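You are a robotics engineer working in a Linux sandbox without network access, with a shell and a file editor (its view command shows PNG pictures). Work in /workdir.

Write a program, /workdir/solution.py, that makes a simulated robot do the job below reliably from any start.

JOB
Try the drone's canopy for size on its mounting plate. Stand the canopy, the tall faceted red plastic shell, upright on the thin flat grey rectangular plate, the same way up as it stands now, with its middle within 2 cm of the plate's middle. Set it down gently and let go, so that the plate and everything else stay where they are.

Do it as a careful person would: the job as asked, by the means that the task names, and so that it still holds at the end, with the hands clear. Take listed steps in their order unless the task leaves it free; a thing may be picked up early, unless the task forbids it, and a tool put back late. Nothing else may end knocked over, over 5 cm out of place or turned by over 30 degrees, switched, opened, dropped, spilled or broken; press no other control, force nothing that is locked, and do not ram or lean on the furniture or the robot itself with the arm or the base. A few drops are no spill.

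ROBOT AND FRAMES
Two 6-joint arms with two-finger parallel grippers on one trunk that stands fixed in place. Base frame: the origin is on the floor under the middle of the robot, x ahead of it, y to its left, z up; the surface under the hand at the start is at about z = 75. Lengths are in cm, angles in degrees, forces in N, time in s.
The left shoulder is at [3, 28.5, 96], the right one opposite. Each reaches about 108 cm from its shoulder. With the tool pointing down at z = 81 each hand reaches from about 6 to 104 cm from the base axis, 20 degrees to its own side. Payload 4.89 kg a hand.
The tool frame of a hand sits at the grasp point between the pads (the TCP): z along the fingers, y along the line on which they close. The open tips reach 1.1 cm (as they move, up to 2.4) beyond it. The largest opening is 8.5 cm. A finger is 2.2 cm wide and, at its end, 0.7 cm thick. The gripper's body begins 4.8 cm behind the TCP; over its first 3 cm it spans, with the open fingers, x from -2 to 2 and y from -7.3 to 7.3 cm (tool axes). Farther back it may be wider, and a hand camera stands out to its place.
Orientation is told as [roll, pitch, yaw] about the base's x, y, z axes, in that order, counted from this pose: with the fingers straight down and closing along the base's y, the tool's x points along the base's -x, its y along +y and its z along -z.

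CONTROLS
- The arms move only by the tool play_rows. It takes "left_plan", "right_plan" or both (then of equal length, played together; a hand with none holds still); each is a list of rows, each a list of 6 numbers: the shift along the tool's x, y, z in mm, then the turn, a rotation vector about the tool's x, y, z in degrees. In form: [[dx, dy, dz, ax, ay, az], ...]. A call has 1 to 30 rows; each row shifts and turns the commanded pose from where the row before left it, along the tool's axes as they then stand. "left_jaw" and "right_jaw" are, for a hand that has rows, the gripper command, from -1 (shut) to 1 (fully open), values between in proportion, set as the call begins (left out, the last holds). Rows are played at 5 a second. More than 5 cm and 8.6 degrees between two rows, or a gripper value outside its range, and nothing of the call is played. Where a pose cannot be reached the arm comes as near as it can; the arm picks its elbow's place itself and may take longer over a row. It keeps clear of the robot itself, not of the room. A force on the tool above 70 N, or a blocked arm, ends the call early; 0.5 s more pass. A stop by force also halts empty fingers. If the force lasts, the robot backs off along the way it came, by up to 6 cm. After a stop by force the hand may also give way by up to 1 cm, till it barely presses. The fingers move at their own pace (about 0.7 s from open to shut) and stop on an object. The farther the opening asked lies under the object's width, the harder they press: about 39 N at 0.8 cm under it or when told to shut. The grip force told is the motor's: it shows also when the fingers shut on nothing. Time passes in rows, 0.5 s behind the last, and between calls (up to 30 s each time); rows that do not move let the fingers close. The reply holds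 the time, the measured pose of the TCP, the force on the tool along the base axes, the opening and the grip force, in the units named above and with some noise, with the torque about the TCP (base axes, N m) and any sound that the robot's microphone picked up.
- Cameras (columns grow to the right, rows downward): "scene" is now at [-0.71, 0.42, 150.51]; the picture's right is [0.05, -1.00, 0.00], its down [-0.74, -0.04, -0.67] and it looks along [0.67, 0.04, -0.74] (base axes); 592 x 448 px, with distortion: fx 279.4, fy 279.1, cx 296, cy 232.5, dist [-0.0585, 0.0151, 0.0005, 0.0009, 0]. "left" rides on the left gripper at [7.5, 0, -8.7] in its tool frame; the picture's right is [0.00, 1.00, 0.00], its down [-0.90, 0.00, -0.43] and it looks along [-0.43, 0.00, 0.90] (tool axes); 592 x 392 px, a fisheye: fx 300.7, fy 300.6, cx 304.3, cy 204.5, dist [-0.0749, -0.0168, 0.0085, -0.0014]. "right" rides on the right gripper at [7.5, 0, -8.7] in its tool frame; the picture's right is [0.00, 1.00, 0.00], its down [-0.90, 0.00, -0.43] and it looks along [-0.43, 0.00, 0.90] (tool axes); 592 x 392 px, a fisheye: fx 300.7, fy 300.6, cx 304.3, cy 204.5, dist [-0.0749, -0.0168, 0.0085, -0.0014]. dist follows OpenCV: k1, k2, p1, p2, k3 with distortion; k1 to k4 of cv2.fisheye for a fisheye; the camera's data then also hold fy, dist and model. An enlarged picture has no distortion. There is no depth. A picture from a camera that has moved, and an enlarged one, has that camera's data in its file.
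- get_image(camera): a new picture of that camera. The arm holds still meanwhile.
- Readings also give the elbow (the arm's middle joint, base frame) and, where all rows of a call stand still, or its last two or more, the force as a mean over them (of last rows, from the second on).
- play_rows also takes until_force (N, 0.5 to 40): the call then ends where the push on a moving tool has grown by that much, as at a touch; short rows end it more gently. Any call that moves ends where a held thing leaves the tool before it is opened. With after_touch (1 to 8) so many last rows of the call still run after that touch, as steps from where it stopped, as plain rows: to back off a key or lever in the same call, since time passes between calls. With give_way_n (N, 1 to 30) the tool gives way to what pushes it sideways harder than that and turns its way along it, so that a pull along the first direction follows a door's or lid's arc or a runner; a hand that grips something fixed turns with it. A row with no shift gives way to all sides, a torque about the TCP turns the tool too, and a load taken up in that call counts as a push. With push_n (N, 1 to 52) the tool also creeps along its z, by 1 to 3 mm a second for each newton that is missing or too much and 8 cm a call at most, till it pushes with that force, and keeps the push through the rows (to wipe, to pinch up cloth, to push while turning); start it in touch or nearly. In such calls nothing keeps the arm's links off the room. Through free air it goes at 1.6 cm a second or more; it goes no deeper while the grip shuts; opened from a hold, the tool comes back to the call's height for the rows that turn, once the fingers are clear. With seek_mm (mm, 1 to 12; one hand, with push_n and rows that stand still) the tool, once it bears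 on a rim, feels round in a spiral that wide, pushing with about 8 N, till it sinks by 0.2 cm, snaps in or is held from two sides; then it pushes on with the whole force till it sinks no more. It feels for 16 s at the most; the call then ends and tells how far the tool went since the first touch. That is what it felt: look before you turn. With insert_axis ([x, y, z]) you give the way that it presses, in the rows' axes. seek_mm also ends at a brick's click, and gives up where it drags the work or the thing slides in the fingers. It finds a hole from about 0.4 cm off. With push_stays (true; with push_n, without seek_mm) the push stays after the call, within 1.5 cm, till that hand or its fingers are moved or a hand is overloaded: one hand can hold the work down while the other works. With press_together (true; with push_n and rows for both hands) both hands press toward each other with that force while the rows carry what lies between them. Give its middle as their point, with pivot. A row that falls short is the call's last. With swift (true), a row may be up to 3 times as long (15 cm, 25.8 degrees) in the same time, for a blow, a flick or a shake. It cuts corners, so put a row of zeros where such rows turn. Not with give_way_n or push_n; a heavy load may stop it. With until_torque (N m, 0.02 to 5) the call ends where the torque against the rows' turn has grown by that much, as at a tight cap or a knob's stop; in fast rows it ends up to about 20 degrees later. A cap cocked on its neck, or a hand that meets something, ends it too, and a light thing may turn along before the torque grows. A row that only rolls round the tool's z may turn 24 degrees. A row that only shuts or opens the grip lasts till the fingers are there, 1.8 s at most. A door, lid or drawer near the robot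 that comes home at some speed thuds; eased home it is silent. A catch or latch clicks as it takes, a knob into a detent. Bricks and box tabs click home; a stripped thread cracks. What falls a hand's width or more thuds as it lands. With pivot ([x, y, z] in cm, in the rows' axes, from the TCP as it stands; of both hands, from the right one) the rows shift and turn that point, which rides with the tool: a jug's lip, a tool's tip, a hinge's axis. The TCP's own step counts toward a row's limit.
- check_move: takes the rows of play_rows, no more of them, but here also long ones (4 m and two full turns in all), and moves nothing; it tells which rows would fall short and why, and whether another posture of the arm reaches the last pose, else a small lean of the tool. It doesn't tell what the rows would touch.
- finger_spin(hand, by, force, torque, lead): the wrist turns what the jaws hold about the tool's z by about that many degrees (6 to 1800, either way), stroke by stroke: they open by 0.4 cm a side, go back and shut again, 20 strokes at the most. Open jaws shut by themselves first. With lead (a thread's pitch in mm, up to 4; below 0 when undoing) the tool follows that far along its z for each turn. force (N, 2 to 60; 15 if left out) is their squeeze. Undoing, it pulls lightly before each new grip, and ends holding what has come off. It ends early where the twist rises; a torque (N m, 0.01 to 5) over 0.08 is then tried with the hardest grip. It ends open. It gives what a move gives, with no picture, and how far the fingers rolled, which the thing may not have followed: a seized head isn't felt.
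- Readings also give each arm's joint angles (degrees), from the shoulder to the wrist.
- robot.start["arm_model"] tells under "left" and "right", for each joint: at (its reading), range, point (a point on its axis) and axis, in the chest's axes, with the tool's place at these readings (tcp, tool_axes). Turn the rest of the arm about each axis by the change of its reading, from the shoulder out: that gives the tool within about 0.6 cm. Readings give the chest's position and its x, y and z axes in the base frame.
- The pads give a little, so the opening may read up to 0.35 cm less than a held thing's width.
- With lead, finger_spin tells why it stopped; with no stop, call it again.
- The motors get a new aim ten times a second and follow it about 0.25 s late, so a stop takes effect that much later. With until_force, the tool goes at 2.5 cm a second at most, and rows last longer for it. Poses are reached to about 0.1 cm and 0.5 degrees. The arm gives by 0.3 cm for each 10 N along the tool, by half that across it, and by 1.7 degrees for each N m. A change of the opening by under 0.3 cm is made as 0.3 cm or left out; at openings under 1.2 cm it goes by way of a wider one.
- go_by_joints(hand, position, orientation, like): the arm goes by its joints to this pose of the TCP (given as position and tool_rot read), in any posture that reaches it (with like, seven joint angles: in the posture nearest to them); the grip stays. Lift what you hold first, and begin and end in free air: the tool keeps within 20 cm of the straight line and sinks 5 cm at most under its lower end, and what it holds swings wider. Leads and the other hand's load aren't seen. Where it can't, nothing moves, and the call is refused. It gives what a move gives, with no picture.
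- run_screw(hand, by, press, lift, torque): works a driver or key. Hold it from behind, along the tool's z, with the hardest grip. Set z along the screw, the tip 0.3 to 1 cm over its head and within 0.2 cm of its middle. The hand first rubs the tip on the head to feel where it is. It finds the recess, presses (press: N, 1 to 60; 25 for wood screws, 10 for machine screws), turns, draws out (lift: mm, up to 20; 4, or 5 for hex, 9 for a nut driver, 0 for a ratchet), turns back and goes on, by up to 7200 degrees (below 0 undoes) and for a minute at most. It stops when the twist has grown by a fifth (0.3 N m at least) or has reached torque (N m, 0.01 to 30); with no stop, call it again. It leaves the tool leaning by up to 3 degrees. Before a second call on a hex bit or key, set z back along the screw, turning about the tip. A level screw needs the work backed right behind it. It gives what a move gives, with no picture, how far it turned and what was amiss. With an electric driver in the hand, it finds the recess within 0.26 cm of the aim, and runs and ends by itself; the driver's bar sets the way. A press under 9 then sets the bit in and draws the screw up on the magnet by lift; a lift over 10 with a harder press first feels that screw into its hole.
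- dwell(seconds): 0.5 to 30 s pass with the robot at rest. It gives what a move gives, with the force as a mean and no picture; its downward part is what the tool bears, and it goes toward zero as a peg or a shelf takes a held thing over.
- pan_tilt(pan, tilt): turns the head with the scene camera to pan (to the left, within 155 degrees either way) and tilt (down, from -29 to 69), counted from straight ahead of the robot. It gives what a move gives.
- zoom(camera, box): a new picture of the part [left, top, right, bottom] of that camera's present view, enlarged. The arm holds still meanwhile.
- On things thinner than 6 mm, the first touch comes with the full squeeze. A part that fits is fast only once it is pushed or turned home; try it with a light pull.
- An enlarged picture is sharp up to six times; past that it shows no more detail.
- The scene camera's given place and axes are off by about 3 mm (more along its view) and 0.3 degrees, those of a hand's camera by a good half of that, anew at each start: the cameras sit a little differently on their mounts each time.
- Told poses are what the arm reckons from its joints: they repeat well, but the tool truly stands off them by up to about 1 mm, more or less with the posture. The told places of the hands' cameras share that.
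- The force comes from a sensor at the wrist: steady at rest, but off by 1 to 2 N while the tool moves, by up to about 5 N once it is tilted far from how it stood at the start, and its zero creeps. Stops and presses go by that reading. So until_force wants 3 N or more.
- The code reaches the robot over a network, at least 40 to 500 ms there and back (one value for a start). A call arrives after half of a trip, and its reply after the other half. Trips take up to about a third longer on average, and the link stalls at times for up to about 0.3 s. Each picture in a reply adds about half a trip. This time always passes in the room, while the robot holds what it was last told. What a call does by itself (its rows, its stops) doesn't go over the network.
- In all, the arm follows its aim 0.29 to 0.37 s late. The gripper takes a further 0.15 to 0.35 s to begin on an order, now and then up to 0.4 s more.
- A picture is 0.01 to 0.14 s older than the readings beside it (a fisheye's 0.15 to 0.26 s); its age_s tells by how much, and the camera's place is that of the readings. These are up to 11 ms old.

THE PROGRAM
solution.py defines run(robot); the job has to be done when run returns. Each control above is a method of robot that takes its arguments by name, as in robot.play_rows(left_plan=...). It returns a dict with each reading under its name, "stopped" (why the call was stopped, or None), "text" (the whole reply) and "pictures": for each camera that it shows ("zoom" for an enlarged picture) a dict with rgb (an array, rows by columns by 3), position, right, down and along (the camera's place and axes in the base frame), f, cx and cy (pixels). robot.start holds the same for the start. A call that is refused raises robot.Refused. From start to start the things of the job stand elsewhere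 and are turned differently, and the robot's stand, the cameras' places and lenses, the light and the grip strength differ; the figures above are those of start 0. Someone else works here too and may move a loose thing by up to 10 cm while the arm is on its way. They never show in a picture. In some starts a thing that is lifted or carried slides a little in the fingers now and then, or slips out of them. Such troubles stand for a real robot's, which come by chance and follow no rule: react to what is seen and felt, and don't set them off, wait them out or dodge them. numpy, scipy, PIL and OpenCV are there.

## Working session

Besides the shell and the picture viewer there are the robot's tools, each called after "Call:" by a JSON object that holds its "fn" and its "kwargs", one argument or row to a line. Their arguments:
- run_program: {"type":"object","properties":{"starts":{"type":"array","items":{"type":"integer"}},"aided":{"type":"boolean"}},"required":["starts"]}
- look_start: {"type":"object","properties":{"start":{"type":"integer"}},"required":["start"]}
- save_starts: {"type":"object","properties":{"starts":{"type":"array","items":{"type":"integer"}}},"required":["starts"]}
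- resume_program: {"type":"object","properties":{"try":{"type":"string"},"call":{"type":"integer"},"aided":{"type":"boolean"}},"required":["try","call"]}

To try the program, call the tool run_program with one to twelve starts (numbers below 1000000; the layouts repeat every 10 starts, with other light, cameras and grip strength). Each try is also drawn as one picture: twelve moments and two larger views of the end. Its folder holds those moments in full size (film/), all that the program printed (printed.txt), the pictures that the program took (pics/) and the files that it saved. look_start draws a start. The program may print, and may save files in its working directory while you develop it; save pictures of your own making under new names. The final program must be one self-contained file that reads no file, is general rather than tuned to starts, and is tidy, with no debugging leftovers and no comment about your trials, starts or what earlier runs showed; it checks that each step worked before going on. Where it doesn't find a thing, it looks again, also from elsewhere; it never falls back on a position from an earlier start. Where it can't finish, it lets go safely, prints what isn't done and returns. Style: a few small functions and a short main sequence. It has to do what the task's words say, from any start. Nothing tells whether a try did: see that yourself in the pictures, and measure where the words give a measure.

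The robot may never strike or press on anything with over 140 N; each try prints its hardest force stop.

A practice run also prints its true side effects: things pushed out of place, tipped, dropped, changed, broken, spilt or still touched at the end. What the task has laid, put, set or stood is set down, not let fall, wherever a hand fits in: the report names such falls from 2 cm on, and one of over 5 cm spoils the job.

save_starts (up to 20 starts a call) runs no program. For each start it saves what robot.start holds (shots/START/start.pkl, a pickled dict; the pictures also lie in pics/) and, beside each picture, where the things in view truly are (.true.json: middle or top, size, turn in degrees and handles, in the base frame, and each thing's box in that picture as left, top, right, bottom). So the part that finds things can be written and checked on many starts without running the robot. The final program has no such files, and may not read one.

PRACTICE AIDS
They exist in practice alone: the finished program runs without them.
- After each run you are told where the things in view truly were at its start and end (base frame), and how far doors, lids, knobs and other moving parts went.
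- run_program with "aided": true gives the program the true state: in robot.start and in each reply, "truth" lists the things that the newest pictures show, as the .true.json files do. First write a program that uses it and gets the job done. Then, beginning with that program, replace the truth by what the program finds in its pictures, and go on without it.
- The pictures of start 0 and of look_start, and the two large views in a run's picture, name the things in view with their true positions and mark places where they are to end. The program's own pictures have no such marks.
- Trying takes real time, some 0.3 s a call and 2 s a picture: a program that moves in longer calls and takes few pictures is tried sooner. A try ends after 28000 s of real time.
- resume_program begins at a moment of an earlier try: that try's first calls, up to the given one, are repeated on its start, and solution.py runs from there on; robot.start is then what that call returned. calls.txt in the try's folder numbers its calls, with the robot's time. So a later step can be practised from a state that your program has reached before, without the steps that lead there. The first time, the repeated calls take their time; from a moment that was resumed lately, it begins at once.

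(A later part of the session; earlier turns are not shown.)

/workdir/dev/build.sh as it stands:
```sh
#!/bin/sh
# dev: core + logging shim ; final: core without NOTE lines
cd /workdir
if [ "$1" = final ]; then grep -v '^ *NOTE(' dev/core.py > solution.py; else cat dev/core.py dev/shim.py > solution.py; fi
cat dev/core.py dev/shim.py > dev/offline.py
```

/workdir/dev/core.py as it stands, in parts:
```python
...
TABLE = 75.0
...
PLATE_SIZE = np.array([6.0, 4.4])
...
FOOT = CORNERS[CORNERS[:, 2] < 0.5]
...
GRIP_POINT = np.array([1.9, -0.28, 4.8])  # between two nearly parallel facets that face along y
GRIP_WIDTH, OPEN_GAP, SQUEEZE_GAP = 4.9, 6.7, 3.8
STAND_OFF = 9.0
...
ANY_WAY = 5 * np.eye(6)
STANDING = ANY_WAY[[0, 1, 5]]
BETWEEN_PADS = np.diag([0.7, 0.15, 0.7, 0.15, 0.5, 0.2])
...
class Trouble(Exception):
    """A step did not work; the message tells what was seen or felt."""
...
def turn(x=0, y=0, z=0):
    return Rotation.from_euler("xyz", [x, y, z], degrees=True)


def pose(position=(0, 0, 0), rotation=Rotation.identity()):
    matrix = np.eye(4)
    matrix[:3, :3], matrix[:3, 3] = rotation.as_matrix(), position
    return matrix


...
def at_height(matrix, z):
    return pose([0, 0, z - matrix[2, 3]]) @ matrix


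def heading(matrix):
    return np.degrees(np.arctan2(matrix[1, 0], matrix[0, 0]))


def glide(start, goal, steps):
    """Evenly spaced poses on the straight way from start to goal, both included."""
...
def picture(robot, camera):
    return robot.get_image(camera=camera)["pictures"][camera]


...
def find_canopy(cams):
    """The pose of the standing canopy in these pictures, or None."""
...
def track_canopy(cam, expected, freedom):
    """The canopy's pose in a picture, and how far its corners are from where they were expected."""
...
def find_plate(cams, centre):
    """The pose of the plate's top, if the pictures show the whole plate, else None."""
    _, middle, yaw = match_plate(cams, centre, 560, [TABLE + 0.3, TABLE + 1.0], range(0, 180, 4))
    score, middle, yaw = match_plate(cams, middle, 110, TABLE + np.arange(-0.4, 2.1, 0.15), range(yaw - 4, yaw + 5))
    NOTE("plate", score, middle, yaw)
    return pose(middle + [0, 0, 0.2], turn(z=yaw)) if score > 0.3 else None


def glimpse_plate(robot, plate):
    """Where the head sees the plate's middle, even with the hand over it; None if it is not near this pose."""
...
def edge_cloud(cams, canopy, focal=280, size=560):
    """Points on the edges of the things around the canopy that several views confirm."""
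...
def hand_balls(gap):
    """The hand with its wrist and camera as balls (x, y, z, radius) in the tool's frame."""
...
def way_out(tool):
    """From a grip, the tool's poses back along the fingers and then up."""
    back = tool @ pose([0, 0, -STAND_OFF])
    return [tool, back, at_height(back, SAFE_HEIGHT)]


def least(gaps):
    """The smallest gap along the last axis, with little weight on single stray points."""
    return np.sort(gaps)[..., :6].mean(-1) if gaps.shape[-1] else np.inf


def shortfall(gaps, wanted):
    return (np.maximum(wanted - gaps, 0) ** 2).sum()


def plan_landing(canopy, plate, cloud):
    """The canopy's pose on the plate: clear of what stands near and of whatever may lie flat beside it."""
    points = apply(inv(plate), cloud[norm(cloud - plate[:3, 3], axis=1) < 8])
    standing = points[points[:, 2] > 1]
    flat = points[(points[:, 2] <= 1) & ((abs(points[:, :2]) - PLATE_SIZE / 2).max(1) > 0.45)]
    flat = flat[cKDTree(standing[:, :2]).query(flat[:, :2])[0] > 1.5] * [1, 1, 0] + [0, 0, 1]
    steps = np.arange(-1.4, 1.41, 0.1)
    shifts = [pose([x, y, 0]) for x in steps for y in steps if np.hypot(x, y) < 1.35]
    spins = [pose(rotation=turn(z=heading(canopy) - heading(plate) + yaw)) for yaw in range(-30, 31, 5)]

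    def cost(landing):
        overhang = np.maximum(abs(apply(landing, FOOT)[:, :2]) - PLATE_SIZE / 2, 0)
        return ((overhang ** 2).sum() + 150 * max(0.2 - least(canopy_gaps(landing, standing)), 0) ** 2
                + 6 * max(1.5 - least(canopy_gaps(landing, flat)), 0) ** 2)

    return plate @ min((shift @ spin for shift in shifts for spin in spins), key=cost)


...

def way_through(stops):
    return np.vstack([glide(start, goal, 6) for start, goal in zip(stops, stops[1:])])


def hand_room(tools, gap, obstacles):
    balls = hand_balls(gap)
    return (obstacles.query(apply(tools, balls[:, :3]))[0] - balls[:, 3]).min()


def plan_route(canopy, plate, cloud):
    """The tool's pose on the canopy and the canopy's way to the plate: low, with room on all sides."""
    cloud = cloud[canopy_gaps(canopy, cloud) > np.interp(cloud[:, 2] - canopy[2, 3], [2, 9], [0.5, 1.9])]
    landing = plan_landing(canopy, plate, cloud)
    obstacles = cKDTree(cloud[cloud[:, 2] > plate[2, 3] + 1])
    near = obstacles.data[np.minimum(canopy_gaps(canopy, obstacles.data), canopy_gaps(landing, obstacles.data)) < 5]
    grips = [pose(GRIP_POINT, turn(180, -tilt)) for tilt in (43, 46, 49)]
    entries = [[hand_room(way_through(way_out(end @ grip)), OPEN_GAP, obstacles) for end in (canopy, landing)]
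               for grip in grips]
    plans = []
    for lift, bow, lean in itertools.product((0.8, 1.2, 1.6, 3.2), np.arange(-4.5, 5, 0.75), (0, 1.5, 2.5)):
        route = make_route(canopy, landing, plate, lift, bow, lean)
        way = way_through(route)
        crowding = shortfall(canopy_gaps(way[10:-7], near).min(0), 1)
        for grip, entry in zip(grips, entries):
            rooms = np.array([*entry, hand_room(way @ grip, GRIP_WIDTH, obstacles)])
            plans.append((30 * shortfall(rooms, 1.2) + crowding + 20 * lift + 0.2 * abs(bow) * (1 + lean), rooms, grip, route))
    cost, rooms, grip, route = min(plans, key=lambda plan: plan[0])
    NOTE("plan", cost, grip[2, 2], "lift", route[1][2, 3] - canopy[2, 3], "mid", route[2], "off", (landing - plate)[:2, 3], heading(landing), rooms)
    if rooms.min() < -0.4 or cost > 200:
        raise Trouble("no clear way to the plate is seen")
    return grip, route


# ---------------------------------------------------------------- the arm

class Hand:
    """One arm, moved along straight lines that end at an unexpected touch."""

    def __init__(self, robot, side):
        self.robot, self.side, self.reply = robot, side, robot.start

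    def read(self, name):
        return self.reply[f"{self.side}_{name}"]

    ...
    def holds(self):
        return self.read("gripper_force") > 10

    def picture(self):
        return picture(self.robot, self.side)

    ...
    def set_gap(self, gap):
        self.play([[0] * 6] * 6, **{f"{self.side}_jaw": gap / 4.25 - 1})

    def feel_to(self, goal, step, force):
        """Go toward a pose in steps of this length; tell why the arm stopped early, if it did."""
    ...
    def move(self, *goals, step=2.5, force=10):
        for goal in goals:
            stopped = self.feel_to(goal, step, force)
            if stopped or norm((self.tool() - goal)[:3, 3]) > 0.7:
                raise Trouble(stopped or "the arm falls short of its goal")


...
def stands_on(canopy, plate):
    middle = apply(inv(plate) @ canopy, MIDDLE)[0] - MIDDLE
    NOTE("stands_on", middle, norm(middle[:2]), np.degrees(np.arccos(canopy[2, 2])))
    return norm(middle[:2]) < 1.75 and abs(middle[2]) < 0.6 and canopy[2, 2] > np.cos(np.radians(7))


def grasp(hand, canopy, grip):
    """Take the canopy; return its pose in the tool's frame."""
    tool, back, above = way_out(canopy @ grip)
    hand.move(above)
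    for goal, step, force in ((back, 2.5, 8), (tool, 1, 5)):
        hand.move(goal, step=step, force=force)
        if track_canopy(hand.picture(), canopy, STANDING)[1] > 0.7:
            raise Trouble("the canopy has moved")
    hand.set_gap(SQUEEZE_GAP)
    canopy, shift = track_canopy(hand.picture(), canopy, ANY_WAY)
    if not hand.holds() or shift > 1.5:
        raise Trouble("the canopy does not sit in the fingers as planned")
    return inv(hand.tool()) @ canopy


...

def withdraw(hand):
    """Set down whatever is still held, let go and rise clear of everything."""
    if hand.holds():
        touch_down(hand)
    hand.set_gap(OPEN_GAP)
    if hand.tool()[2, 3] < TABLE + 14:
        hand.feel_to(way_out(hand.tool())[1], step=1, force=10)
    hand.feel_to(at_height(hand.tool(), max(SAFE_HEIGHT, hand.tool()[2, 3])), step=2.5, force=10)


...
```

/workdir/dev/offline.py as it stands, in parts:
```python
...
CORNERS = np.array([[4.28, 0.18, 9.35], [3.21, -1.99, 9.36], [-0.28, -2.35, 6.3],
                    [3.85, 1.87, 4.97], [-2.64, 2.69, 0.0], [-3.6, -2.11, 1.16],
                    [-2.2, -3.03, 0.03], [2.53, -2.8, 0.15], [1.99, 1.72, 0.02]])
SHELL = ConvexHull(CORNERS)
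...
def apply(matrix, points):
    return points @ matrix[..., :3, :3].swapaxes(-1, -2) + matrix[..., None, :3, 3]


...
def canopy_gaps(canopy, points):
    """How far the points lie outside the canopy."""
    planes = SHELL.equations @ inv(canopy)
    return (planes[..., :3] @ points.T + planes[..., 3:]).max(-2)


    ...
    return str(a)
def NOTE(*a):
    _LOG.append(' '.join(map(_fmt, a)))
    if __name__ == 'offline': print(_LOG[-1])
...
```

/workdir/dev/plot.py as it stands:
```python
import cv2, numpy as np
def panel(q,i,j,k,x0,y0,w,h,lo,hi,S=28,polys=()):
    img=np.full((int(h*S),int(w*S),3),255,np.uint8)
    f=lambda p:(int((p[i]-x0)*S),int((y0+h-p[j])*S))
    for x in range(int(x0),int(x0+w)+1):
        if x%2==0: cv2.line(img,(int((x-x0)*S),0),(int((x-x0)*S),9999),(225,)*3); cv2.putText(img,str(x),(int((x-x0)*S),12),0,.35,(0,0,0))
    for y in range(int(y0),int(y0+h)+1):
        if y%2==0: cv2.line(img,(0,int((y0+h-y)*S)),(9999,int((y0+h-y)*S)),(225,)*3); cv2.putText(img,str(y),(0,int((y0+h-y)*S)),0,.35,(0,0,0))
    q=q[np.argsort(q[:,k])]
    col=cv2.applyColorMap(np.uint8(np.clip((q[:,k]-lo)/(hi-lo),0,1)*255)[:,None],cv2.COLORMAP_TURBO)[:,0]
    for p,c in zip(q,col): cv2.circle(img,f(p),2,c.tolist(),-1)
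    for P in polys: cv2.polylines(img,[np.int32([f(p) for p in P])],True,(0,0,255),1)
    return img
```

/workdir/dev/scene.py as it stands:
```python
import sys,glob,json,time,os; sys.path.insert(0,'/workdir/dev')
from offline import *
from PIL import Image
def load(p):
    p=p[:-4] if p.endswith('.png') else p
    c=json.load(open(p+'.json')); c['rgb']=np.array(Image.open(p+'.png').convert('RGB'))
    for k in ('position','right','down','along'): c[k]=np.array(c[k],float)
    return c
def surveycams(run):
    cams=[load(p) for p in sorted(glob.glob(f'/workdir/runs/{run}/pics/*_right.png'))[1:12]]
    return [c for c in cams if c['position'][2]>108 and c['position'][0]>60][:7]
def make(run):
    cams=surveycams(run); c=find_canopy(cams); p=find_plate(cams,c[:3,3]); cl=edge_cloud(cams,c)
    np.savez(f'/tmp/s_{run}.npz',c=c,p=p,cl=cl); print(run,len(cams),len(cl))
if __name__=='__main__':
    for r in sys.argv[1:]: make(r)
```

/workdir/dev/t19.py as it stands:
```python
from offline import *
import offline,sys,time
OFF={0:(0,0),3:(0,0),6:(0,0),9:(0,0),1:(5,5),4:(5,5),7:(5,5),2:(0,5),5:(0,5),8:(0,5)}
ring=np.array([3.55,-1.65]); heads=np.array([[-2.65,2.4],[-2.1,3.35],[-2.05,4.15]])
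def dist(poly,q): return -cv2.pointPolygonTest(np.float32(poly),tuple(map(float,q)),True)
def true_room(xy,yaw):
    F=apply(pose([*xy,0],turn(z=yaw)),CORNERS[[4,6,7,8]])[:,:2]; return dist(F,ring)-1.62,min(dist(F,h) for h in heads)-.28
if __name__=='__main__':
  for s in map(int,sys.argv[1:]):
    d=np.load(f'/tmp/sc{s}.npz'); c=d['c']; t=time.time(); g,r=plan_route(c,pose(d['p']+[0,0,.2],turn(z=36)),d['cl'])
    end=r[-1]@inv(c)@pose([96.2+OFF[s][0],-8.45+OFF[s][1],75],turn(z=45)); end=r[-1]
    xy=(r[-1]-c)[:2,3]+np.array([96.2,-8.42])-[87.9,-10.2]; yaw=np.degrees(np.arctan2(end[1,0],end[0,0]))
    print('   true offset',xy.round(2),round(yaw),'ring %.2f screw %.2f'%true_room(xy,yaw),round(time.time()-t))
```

```bash
cd /workdir/dev
python3 scene.py 012_start8 012_start11 & python3 scene.py 012_start12 012_start13; wait; cat > t33.py <<'EOF'
from offline import *
from plot import panel
import sys
out=[]
for r in sys.argv[1:]:
    d=np.load(f'/tmp/s_{r}.npz'); c=d['c']; cloud=d['cl']
    cloud = cloud[canopy_gaps(c, cloud) > np.interp(cloud[:, 2] - c[2, 3], [2, 9], [0.5, 1.9])]
    sh=np.array([96.2,-8.4,0])-c[:3,3]*[1,1,0]; cloud=cloud+sh
    F=apply(c,CORNERS)[SHELL.simplices]+sh
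    out.append(panel(cloud[cloud[:,2]>d['p'][2,3]+1],0,1,2,72,-24,34,25,77,90,polys=F,S=20))
cv2.imwrite('/tmp/m.png',np.vstack([np.hstack(out[i:i+2]) for i in range(0,len(out),2)]))
EOF
python3 t33.py 012_start8 007_start8 010_start7 007_start6
```

```text
find_canopy 0.95 7 1.05 [96.4  -3.46 75.11] [ 0.2  0.3 44.9]
plate 0.46 [88.04 -5.21 75.65] 37
012_start8 7 26756
find_canopy 0.96 7 1.03 [101.32  -3.46  75.45] [ 0.   0.3 44.6]
plate 0.49 [92.95 -5.22 75.95] 36
012_start11 7 24400
find_canopy 0.96 7 1.06 [96.14 -3.3  75.37] [-0.1  0.3 44.7]
plate 0.47 [87.77 -5.06 75.95] 36
012_start12 7 27061
find_canopy 0.95 7 1.05 [96.04 -8.52 75.21] [ 0.2  0.6 44.7]
plate 0.44 [ 87.67 -10.28  75.8 ] 35
012_start13 7 24374
```

View /tmp/m.png

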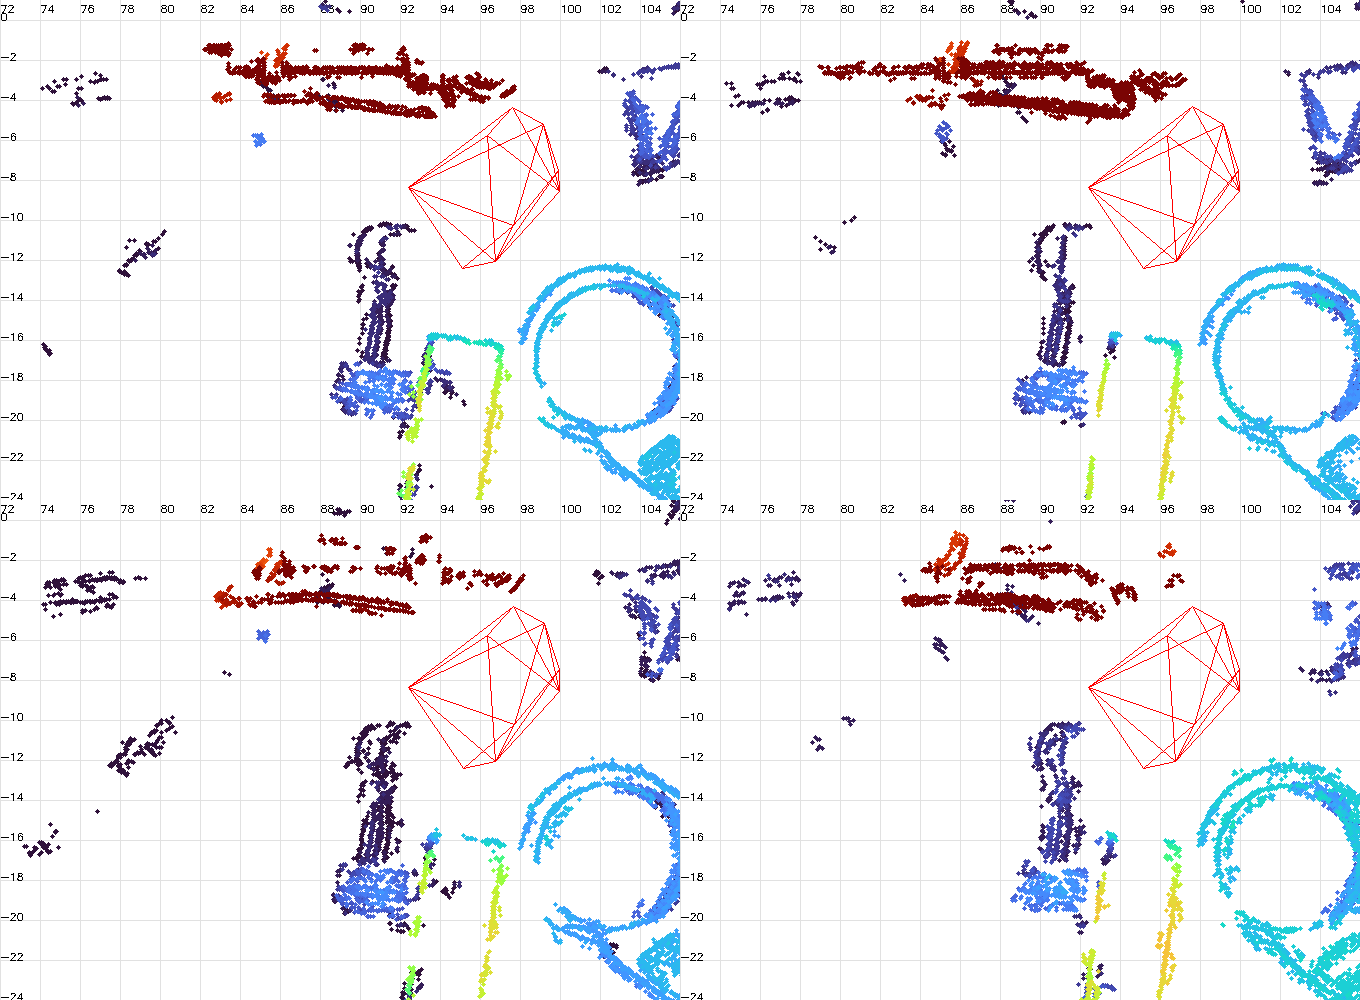

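```bash
cd /workdir && python3 - <<'EOF'
s=open('dev/core.py').read()
a=s.index("def plan_landing("); b=s.index("# ---------------------------------------------------------------- the arm")
s=s[:a]+'''def way_through(stops):
    return np.vstack([glide(start, goal, 6) for start, goal in zip(stops, stops[1:])])


def hand_room(tools, gap, obstacles):
    balls = hand_balls(gap)
    return (obstacles.query(apply(tools, balls[:, :3]))[0] - balls[:, 3]).min()


def leaning(canopy, roll, pitch=0):
    return canopy @ pose(GRIP_POINT, turn(roll, pitch)) @ pose(-GRIP_POINT)


def foot_at(canopy, z):
    return pose([0, 0, z - apply(canopy, CORNERS)[:, 2].min()]) @ canopy


def sort_cloud(cloud, canopy, plate):
    """The points of things that stand up, without stray clusters, and of marks that lie flat beside the plate."""
    cloud = cloud[canopy_gaps(canopy, cloud) > np.interp(cloud[:, 2] - canopy[2, 3], [2, 9], [0.5, 1.9])]
    local = apply(inv(plate), cloud)
    standing = cloud[local[:, 2] > 1]
    standing = standing[cKDTree(standing).query(standing, 60)[0][:, -1] < 3]
    flat = cloud[(local[:, 2] <= 1) & ((abs(local[:, :2]) - PLATE_SIZE / 2).max(1) > 0.45)]
    return standing, flat[cKDTree(standing[:, :2]).query(flat[:, :2])[0] > 1.5]


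def plan_landing(canopy, plate, standing, flat):
    """The canopy's pose on the plate: clear of what stands near and of whatever may lie flat beside it."""
    standing, flat = (apply(inv(plate), points[norm(points - plate[:3, 3], axis=1) < 8]) for points in (standing, flat))
    flat[:, 2] = 1
    steps = np.arange(-1.4, 1.41, 0.1)
    shifts = [pose([x, y, 0]) for x in steps for y in steps if np.hypot(x, y) < 1.35]
    spins = [pose(rotation=turn(z=heading(canopy) - heading(plate) + yaw)) for yaw in range(-30, 31, 5)]

    def cost(landing):
        overhang = shortfall(PLATE_SIZE / 2 - abs(apply(landing, FOOT)[:, :2]), 0)
        return (overhang + 150 * shortfall(least(canopy_gaps(landing, standing)), 0.2)
                + 6 * shortfall(least(canopy_gaps(landing, flat)), 1.5))

    return plate @ min((shift @ spin for shift in shifts for spin in spins), key=cost)


def plan_grip(canopy, landing, obstacles):
    """The tool's pose on the canopy, and the canopy's pose as the closing fingers will lean it."""
    def rooms(grip, start):
        return np.array([hand_room(way_through(way_out(end @ grip)), OPEN_GAP, obstacles) for end in (start, landing)])

    plans = [(shortfall(rooms(grip, start), 0.7) + abs(roll) / 12 + (tilt - 43) / 100, grip, start)
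             for tilt in (43, 46, 49, 52, 55) for grip in [pose(GRIP_POINT, turn(180, -tilt))]
             for roll in (0, 6, -6, 10, -10) for start in [leaning(canopy, roll)]]
    _, grip, start = min(plans, key=lambda plan: plan[0])
    NOTE("grip", grip, start, rooms(grip, start))
    if rooms(grip, start).min() < -0.4:
        raise Trouble("the hand has no room to take the canopy")
    return grip, start


def make_route(start, landing, plate, lift, bow, lean):
    """The canopy's poses: up, across in a bow with its top leaning aside, and down from the landing's roomy side."""
    height = max(start[2, 3], landing[2, 3]) + lift
    over = foot_at(pose(0.6 * (landing - plate)[:3, 3]) @ landing, height)
    aside = np.cross([0, 0, 1], (over - start)[:3, 3])
    midway = [pose(at[:3, 3] + bow * aside / max(norm(aside), 4), turn(z=heading(at))) for at in glide(start, over, 6)]
    midway = [foot_at(leaning(midway[i], lean, -0.6 * abs(lean)), height) for i in (1, 3, 5)]
    return [foot_at(start, height), *midway, over]


def plan_route(start, grip, landing, plate, obstacles):
    """The way to the plate that keeps the canopy low and leads round what stands in between."""
    near = obstacles.data[np.minimum(canopy_gaps(start, obstacles.data), canopy_gaps(landing, obstacles.data)) < 5]
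    plans = []
    for lift, bow, lean in itertools.product((1, 1.5, 3.2), np.arange(-4.5, 5, 0.5), (0, 5, -5, 9, -9)):
        route = make_route(start, landing, plate, lift, bow, lean)
        way = way_through(route)
        crowding = shortfall(canopy_gaps(way[3:], near).min(0), 1)
        crowding += 30 * shortfall(hand_room(way[3:] @ grip, GRIP_WIDTH, obstacles), 1.2)
        plans.append((crowding + 30 * lift + 0.3 * (abs(bow) + abs(lean)), route))
        NOTE(plans.append(plans.pop() + (lift, bow, lean, least(canopy_gaps(way[3:], near).min(0)), hand_room(way[3:] @ grip, GRIP_WIDTH, obstacles))), quiet=True)
    cost, route = min(plans, key=lambda plan: plan[0])[:2]
    NOTE("route", cost, *min(plans, key=lambda plan: plan[0])[2:], "off", (landing - plate)[:2, 3], heading(landing))
    if cost > 200:
        raise Trouble("no clear way to the plate is seen")
    return route


def plan_carry(canopy, plate, cams):
    standing, flat = sort_cloud(edge_cloud(cams, canopy), canopy, plate)
    landing, obstacles = plan_landing(canopy, plate, standing, flat), cKDTree(standing)
    grip, start = plan_grip(canopy, landing, obstacles)
    return start @ grip, plan_route(start, grip, landing, plate, obstacles), landing


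'''+s[b:]
open('dev/core.py','w').write(s)
s=open('dev/shim.py').read()
s=s.replace("def NOTE(*a):\n","def NOTE(*a, quiet=False):\n    if quiet: return\n")
open('dev/shim.py','w').write(s)
EOF
dev/build.sh; cd dev; python3 - <<'EOF'
from scene import *
# survey after the slip in 012_start11
cams=[load(p) for p in sorted(glob.glob('/workdir/runs/012_start11/pics/*_right.png'))]
hi=[c for c in cams[1:] if c['position'][2]>108]; print(len(hi))
cams=hi[14:21]; c=find_canopy(cams); p=find_plate(cams,c[:3,3]); np.savez('/tmp/s_slip11.npz',c=c,p=p,cl=edge_cloud(cams,c))
EOF
cat > t29.py <<'EOF'
import offline as O
from offline import *
from t19 import true_room
import glob,time,sys
np.set_printoptions(linewidth=220,suppress=True)
for f in sorted(glob.glob('/tmp/s_*.npz'))[int(sys.argv[1])::2]:
    d=np.load(f); c=d['c']; t=time.time(); O.edge_cloud=lambda *a:d['cl']
    tool,r,l=plan_carry(c,d['p'],None)
    xy=(l-c)[:2,3]+np.array([96.2,-8.42])-[87.9,-10.2]
    print('  ',f[7:-4],'ring %.2f screw %.2f'%true_room(xy,heading(l)),round(time.time()-t))
EOF
python3 t29.py 0 > /tmp/o0 & python3 t29.py 1 > /tmp/o1; wait; cat /tmp/o0 /tmp/o1 | paste - - - | sed -E 's/grip \[[^]]*\] \[180. //; s/ +/ /g'
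```

```text
46
find_canopy 0.91 7 1.05 [ 9.985e+01 -4.000e-02  7.544e+01] [-0.   0.1 43.4]
plate 0.49 [92.95 -5.17 75.95] 35
-43. 0.] [101.39 -3.53 74.98] [ 0.3 1.1 45.1] [0.34 0.98]	route 42.70 1 -3.00 9 0.47 1.08 off [-1.17 -0.6 ] 65.08	 007_start1 ring 0.30 screw 0.54 4
-43. 0.] [96.22 -8.4 75.33] [ 0.1 0.8 44.9] [0.33 1.12]	route 39.36 1 -3.00 9 0.57 1.00 off [-1.26 -0.3 ] 54.85	 007_start3 ring 0.32 screw 0.48 4
-43. 0.] [95.78 -3.28 75.11] [ 0.6 0.8 45.3] [0.26 0.93]	route 41.77 1 -3.00 9 0.54 0.88 off [-1.21 -0.38] 55.27	 007_start5 ring 0.24 screw 0.58 3
-43. 0.] [101.06 -3.62 74.89] [ 0.6 1. 45.7] [0.13 0.76]	route 45.77 1 -3.00 9 0.46 1.14 off [-1.16 -0.1 ] 50.72	 007_start7 ring 0.21 screw 0.45 3
-43. 0.] [96.16 -8.34 75.53] [ 0.3 0.2 45. ] [0.29 1. ]	route 44.26 1 -3.00 9 0.55 1.11 off [-1.13 -0.32] 55.00	 010_start0 ring 0.19 screw 0.59 3
-43. 0.] [96.6 -8.53 75.07] [-0.3 0.3 44.6] [0.46 1.19]	route 42.41 1 -3.00 9 0.48 1.20 off [-1.17 -0.6 ] 59.63	 011_start10 ring 0.20 screw 0.67 3
-43. 0.] [96.14 -3.3 75.32] [-0. 0.5 44.7] [0.26 1.08]	route 38.11 1 -3.50 9 0.50 1.13 off [-1.12 -0.66] 69.75	 011_start12 ring 0.29 screw 0.51 4
-43. 0.] [101.32 -3.46 75.45] [ 0. 0.3 44.6] [0.3 1.02]	route 44.68 1 -3.00 9 0.53 1.05 off [-1.21 -0.38] 54.60	 012_start11 ring 0.22 screw 0.59 4
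-43. 0.] [96.04 -8.52 75.21] [ 0.2 0.6 44.7] [0.36 1.1 ]	route 38.58 1 -3.00 9 0.56 1.09 off [-1.13 -0.3 ] 54.67	 012_start13 ring 0.20 screw 0.58 3
-55. 0.] [99.28 0.57 75.56] [10. 0.1 43.4] [0.46 1.46]	route 40.14 1 -0.50 9 0.50 1.21 off [-0.65 0.4 ] 58.38	 slip11 ring -1.44 screw 3.78 3
-43. 0.] [96.08 -3.43 75.19] [-0. 0.8 44.7] [0.1 1.3]	route 41.00 1 -3.00 9 0.53 0.86 off [-1.21 -0.36] 54.74	 007_start2 ring 0.24 screw 0.57 3
-43. 0.] [101.1 -3.34 75.11] [ 0. 0.9 45.2] [0.3 0.9]	route 50.71 1 -3.00 9 0.34 1.26 off [-1.07 -0.4 ] 60.18	 007_start4 ring 0.21 screw 0.61 4
-43. 0.] [96.5 -8.57 75.47] [-5.9 0.6 45. ] [0.38 0.77]	route 38.81 1 -3.50 9 0.54 0.99 off [-1.23 -0.52] 65.02	 007_start6 ring 0.33 screw 0.48 3
-43. 0.] [96.4 -3.45 75.14] [ 0.2 0.4 45.3] [0.42 0.93]	route 39.72 1 -3.00 9 0.54 1.07 off [-1.21 -0.38] 55.27	 007_start8 ring 0.24 screw 0.58 3
-43. 0.] [101.08 -3.67 74.91] [ 0.3 0.7 45.1] [0.39 1.33]	route 40.89 1 -2.50 9 0.55 1.18 off [-0.74 0.33] 60.09	 010_start7 ring 0.25 screw 0.37 3
-43. 0.] [101.34 -3.46 75.46] [-0. 0.2 44.6] [0.39 1.15]	route 38.92 1 -3.00 9 0.62 0.90 off [-1.19 -0.22] 54.55	 011_start11 ring 0.29 screw 0.48 4
-43. 0.] [96.05 -8.49 75.19] [ 0.4 0.6 45. ] [0.26 1.09]	route 38.46 1 -3.00 9 0.56 1.18 off [-1.13 -0.3 ] 54.96	 011_start13 ring 0.21 screw 0.58 3
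-43. 0.] [96.14 -3.3 75.37] [-0.1 0.3 44.7] [0.27 1.21]	route 38.18 1 -3.00 9 0.57 1.12 off [-0.82 0.27] 54.72	 012_start12 ring 0.25 screw 0.37 3
-43. 0.] [96.4 -3.46 75.11] [ 0.2 0.3 44.9] [0.39 1.15]	route 39.04 1 -3.00 9 0.57 0.98 off [-1.26 -0.32] 54.91	 012_start8 ring 0.30 screw 0.50 3
```

```bash
cd /workdir && python3 - <<'EOF'
s=open('dev/core.py').read()
s=s.replace("for tilt in (43, 46, 49, 52, 55)","for tilt in (43, 46, 49, 52)").replace("for roll in (0, 6, -6, 10, -10)","for roll in (0, 7, -7, 10, -10, 13, -13)")
s=s.replace("4.9, 6.7, 3.8","4.9, 6.7, 4.2")
a=s.index("def grasp("); b=s.index("def withdraw(")
s=s[:a]+'''def grasp(hand, canopy, tool):
    """Take the canopy with the tool at this pose; return the canopy's pose in the tool's frame."""
    _, back, above = way_out(tool)
    hand.move(above)
    for goal, step, force in ((back, 2.5, 8), (tool, 1, 5)):
        hand.move(goal, step=step, force=force)
        if track_canopy(hand.picture(), canopy, STANDING)[1] > 0.7:
            raise Trouble("the canopy has moved")
    hand.set_gap(SQUEEZE_GAP)
    canopy, shift = track_canopy(hand.picture(), canopy, ANY_WAY)
    if not hand.holds() or shift > 2.5:
        raise Trouble("the canopy does not sit in the fingers as planned")
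    return inv(hand.tool()) @ canopy


def check_hold(hand, held):
    """The canopy's present pose in the tool's frame, and how far it has slid."""
    if not hand.holds():
        raise Trouble("the canopy has slipped out")
    canopy, slide = track_canopy(hand.picture(), hand.tool() @ held, BETWEEN_PADS)
    return inv(hand.tool()) @ canopy, slide


def check_plate(robot, plate, seen_before):
    seen = glimpse_plate(robot, plate)
    if seen_before is not None and (seen is None or norm(seen - seen_before) > 0.7):
        raise Trouble("the plate is not seen where it was")


def carry(hand, held, stop):
    """Bring the canopy to a pose, making up for any slide; return its pose in the tool's frame."""
    for _ in range(3):
        hand.move(stop @ inv(held), step=0.5, force=6)
        held, slide = check_hold(hand, held)
        if slide < 0.35:
            break
    return held


def touch_down(hand):
    hand.feel_to(at_height(hand.tool(), TABLE + GRIP_POINT[2] - 1.5), step=0.15, force=3)


def move_canopy(hand, canopy, plate, cams):
    """Carry the canopy onto the plate and let go; at any trouble on the way, carry it back."""
    plate_seen = glimpse_plate(hand.robot, plate)
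    tool, route, landing = plan_carry(canopy, plate, cams)
    held, passed = grasp(hand, canopy, tool), []
    try:
        for stop in route:
            if len(passed) in (0, len(route) - 1):
                check_plate(hand.robot, plate, plate_seen)
            held = carry(hand, held, stop)
            passed.append(stop)
        if not hand.feel_to(foot_at(landing, landing[2, 3] + 0.5) @ inv(held), step=0.2, force=3):
            touch_down(hand)
        held, _ = check_hold(hand, held)
        if not stands_on(hand.tool() @ held, plate):
            raise Trouble("the canopy has not come to rest on the plate")
    except Trouble:
        for stop in reversed(passed if hand.holds() else []):
            held = carry(hand, held, stop)
        raise
    hand.set_gap(OPEN_GAP)


'''+s[b:]
open('dev/core.py','w').write(s)
EOF
dev/build.sh; cat > dev/lg.sh <<'EOF'
#!/bin/sh
grep -vE "^find_canopy|^plate 0" /workdir/runs/$1/log.txt | sed -E 's/stopped in row/STOP/; s/red printed //; s/\(right hand\): //; s/ +/ /g; s/the force on the tool changed.*/force/; s/; the commanded.*//' | cut -c1-130 | sed -n "${2:-1,60}p"
EOF
chmod +x dev/lg.sh
```

```text
(no output)
```

Call:
{"fn": "run_program", "kwargs": {
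  "starts": [11,13,8],
  "aided": true
}}

```text
start 11: the program ran to its end; ended at 274 s after 115 calls; force stops 0; side effects: none; picture: runs/013_start11/film.png
truly, at the start (base frame, cm): red printed canopy middle [101.2, -3.4, 79.7], turned -90.0 degrees; grey mounting plate middle [92.9, -5.2, 75.6], turned -142.0 degrees; red propeller nut middle [68.6, 3.0, 94.7], turned -90.0 degrees; motor bell middle [68.6, 3.0, 92.5], turned to 0.0 degrees (shut 0.0, open 360.0); motor bell middle [68.6, 37.0, 92.5], turned to 0.0 degrees (shut 0.0, open 360.0); iron cord middle [65.0, -31.3, 75.4]; spare radio receiver middle [67.0, 5.6, 76.3], turned -63.0 degrees; tied jumper wire bundle middle [74.7, -10.6, 75.8], turned -90.0 degrees; four-wire signal lead middle [70.7, -6.9, 75.8], turned -90.0 degrees; red battery lead middle [76.7, 21.3, 78.5]; black battery lead middle [76.5, 21.7, 78.3]; soldering iron middle [82.0, -8.8, 76.3], turned -136.0 degrees; soldering station power button middle [80.7, -46.2, 81.4], slid to -0.0 (shut 0.0, open 0.2); five-wire signal lead middle [65.7, -0.6, 75.7], turned -90.0 degrees; quadcopter middle [85.0, 21.4, 83.9], turned -90.0 degrees; flight battery's amber socket middle [76.2, 26.0, 76.6], turned -28.0 degrees
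truly, at the end (base frame, cm): red printed canopy middle [91.8, -5.3, 80.4], turned -81.0 degrees; grey mounting plate middle [92.9, -5.2, 75.6], turned -142.0 degrees; red propeller nut middle [101.4, 3.0, 94.7], turned -90.0 degrees; motor bell middle [101.4, 3.0, 92.5], turned to 0.0 degrees (shut 0.0, open 360.0); tail light button middle [97.5, -13.4, 78.7], slid to -0.0 (shut 0.0, open 0.2); blue painter's tape middle [99.6, -16.0, 80.0], turned -98.0 degrees; red tail light middle [96.5, -10.2, 77.4], turned -100.0 degrees; red propeller nut middle [68.6, 3.0, 94.7], turned -90.0 degrees; motor bell middle [68.6, 3.0, 92.5], turned to 0.0 degrees (shut 0.0, open 360.0); soldering iron middle [82.0, -8.8, 76.3], turned -136.0 degrees; long steel screw middle [89.6, -2.0, 75.7], turned -50.0 degrees; long steel screw middle [90.1, -1.1, 75.7], turned -47.0 degrees; long steel screw middle [90.1, -0.4, 75.7], turned -44.0 degrees; long steel screw middle [90.3, 0.3, 75.7], turned -45.0 degrees; long steel screw middle [90.4, 1.0, 75.7], turned -44.0 degrees; screwdriver bit middle [81.2, -3.1, 75.7], turned 85.0 degrees
truly, parts that move: motor bell turns from 0 (shut) to 360 (open) degrees: 0 at the start, 0 to 0 on the way, 0 at the end; motor bell turns from 0 (shut) to 360 (open) degrees: 0 at the start, 0 to 0 on the way, 0 at the end; soldering station power button slides from 0 (shut) to 2 (open) mm: -0 at the start, -0 to -0 on the way, -0 at the end; motor bell turns from 0 (shut) to 360 (open) degrees: 0 at the start, 0 to 0 on the way, 0 at the end; tail light button slides from 0 (shut) to 2 (open) mm: -0 at the start, -0 to -0 on the way, -0 at the end; temperature dial turns from -60 (shut) to 60 (open) degrees: -60 at the start, -60 to -60 on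 the way, -60 at the end; 9 mm box's right catch turns from 0 (shut) to 80 (open) degrees: -0 at the start, -0 to -0 on the way, -0 at the end; motor bell turns from 0 (shut) to 360 (open) degrees: 0 at the start, 0 to 0 on the way, 0 at the end
Looking again: the plate is not seen where it was.
Done: the canopy stands on the plate.

start 13: the program ran to its end; ended at 720 s after 337 calls; force stops 0; side effects: printed canopy tipped; picture: runs/013_start13/film.png
truly, at the start (base frame, cm): red printed canopy middle [96.2, -8.4, 79.7], turned -90.0 degrees; grey mounting plate middle [87.9, -10.2, 75.6], turned -142.0 degrees; red propeller nut middle [63.6, 32.1, 94.7], turned -90.0 degrees; motor bell middle [63.6, 32.1, 92.5], turned to 0.0 degrees (shut 0.0, open 360.0); quadcopter middle [80.0, 16.4, 83.9], turned -90.0 degrees; flight battery middle [77.4, 14.2, 81.4], turned -90.0 degrees; red battery lead middle [71.7, 16.4, 78.5]; black battery lead middle [71.5, 16.7, 78.3]; red power lead middle [73.2, 24.5, 78.1]; black power lead middle [72.7, 24.8, 78.1]; quadcopter's amber plug middle [71.8, 22.2, 76.7], turned -28.0 degrees; flight battery's amber socket middle [71.2, 21.0, 76.6], turned -28.0 degrees; white towel middle [77.2, 14.5, 75.4], its own corners [[69.0, 60.0, 75.3], [47.4, -20.9, 75.3], [85.2, -31.0, 75.3], [107.1, 49.9, 75.3]], 98% lying open; pliers handle middle [66.2, 31.0, 75.9], turned to -0.0 degrees (shut 0.0, open 35.0); red propeller nut middle [63.6, -2.0, 94.7], turned -90.0 degrees; long-nose pliers middle [64.5, 29.4, 75.9], turned -85.0 degrees
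truly, at the end (base frame, cm): red printed canopy middle [91.0, -1.8, 79.1], turned -46.0 degrees; grey mounting plate middle [85.8, -9.9, 75.8], turned -129.0 degrees; red propeller nut middle [96.4, -2.0, 94.7], turned -90.0 degrees; motor bell middle [96.4, -2.0, 92.5], turned to 0.0 degrees (shut 0.0, open 360.0); red propeller nut middle [63.6, 32.1, 94.7], turned -90.0 degrees; motor bell middle [63.6, 32.1, 92.5], turned to 0.0 degrees (shut 0.0, open 360.0); quadcopter middle [80.0, 16.4, 83.9], turned -90.0 degrees; flight battery middle [77.4, 14.2, 81.4], turned -90.0 degrees; red battery lead middle [71.7, 16.4, 78.5]; black battery lead middle [71.5, 16.7, 78.3]; red power lead middle [73.2, 24.5, 78.1]; black power lead middle [72.7, 24.8, 78.1]; quadcopter's amber plug middle [71.8, 22.2, 76.7], turned -28.0 degrees; flight battery's amber socket middle [71.2, 21.0, 76.6], turned -28.0 degrees; blue painter's tape middle [94.6, -21.0, 80.0], turned -98.0 degrees; red tail light middle [91.5, -15.1, 77.4], turned -100.0 degrees
truly, parts that move: motor bell turns from 0 (shut) to 360 (open) degrees: 0 at the start, 0 to 0 on the way, 0 at the end; pliers handle turns from 0 (shut) to 35 (open) degrees: -0 at the start, -0 to -0 on the way, -0 at the end; motor bell turns from 0 (shut) to 360 (open) degrees: 0 at the start, 0 to 0 on the way, 0 at the end; motor bell turns from 0 (shut) to 360 (open) degrees: 0 at the start, 0 to 0 on the way, 0 at the end; tail light button slides from 0 (shut) to 2 (open) mm: -0 at the start, -0 to -0 on the way, -0 at the end; motor bell turns from 0 (shut) to 360 (open) degrees: 0 at the start, 0 to 0 on the way, 0 at the end
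Looking again: stopped in row 7 (right hand): the held thing left the tool; the commanded pose is now the measured one.
Looking again: the plate is not seen where it was.
Looking again: stopped in row 7 (right hand): the held thing left the tool; the commanded pose is now the measured one.
Looking again: the canopy is not seen clearly.
Looking again: the canopy is not seen clearly.
Looking again: the canopy is not seen clearly.
Not done: the canopy is not seen to stand on the plate.

start 8: the program ran to its end; ended at 604 s after 287 calls; force stops 0; side effects: none; picture: runs/013_start8/film.png
truly, at the start (base frame, cm): red printed canopy middle [96.2, -3.4, 79.7], turned -90.0 degrees; grey mounting plate middle [87.9, -5.2, 75.6], turned -142.0 degrees; iron cord middle [60.0, -31.3, 75.4]; red propeller nut middle [63.6, 3.0, 94.7], turned -90.0 degrees; soldering station power button middle [75.7, -46.2, 81.4], slid to -0.0 (shut 0.0, open 0.2); motor bell middle [63.6, 3.0, 92.5], turned to 0.0 degrees (shut 0.0, open 360.0); temperature dial middle [74.8, -45.4, 77.6], turned to -60.0 degrees (shut -60.0, open 60.0); tied jumper wire bundle middle [69.7, -10.6, 75.8], turned -90.0 degrees; soldering station middle [81.6, -43.0, 79.4], turned -90.0 degrees; four-wire signal lead middle [65.7, -6.9, 75.8], turned -90.0 degrees; soldering iron middle [77.0, -8.8, 76.3], turned -136.0 degrees; iron stand middle [63.0, -52.0, 77.3], turned 0.0 degrees; spare radio receiver middle [62.0, 5.6, 76.3], turned -63.0 degrees; long-nose pliers middle [64.5, 34.4, 75.9], turned -85.0 degrees; red battery lead middle [71.7, 21.3, 78.5]; black battery lead middle [71.5, 21.7, 78.3]
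truly, at the end (base frame, cm): red printed canopy middle [96.3, -3.2, 79.7], turned -91.0 degrees; grey mounting plate middle [87.9, -5.2, 75.6], turned -142.0 degrees; red propeller nut middle [97.4, 3.9, 94.7], turned -88.0 degrees; motor bell middle [97.4, 3.9, 92.5], turned to 0.0 degrees (shut 0.0, open 360.0); blue painter's tape middle [94.6, -16.0, 80.0], turned -98.0 degrees; tail light button middle [92.5, -13.4, 78.7], slid to -0.0 (shut 0.0, open 0.2); red tail light middle [91.5, -10.2, 77.4], turned -100.0 degrees; long steel screw middle [84.6, -2.0, 75.7], turned -50.0 degrees; long steel screw middle [85.1, -1.1, 75.7], turned -47.0 degrees; red tape dispenser middle [104.0, -14.9, 77.6], turned -90.0 degrees; long steel screw middle [85.1, -0.4, 75.7], turned -44.0 degrees; long steel screw middle [85.3, 0.3, 75.7], turned -45.0 degrees; long steel screw middle [85.4, 1.0, 75.7], turned -44.0 degrees; long steel screw middle [85.4, 1.6, 75.7], turned -45.0 degrees; long steel screw middle [85.4, 2.2, 75.7], turned -47.0 degrees; red propeller nut middle [64.6, 2.6, 94.7], turned -88.0 degrees
truly, parts that move: soldering station power button slides from 0 (shut) to 2 (open) mm: -0 at the start, -0 to -0 on the way, -0 at the end; motor bell turns from 0 (shut) to 360 (open) degrees: 0 at the start, 0 to 0 on the way, 0 at the end; temperature dial turns from -60 (shut) to 60 (open) degrees: -60 at the start, -60 to -60 on the way, -60 at the end; motor bell turns from 0 (shut) to 360 (open) degrees: 0 at the start, 0 to 0 on the way, 0 at the end; tail light button slides from 0 (shut) to 2 (open) mm: -0 at the start, -0 to -0 on the way, -0 at the end; motor bell turns from 0 (shut) to 360 (open) degrees: 0 at the start, 0 to 0 on the way, 0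 at the end; motor bell turns from 0 (shut) to 360 (open) degrees: 0 at the start, 0 to 0 on the way, 0 at the end; 9 mm box's right catch turns from 0 (shut) to 80 (open) degrees: -0 at the start, -0 to -0 on the way, -0 at the end
Looking again: the plate is not seen where it was.
Looking again: the plate is not seen where it was.
Looking again: the plate is not seen where it was.
Looking again: the plate is not seen where it was.
Looking again: the plate is not seen where it was.
Not done: the canopy is not seen to stand on the plate.
```

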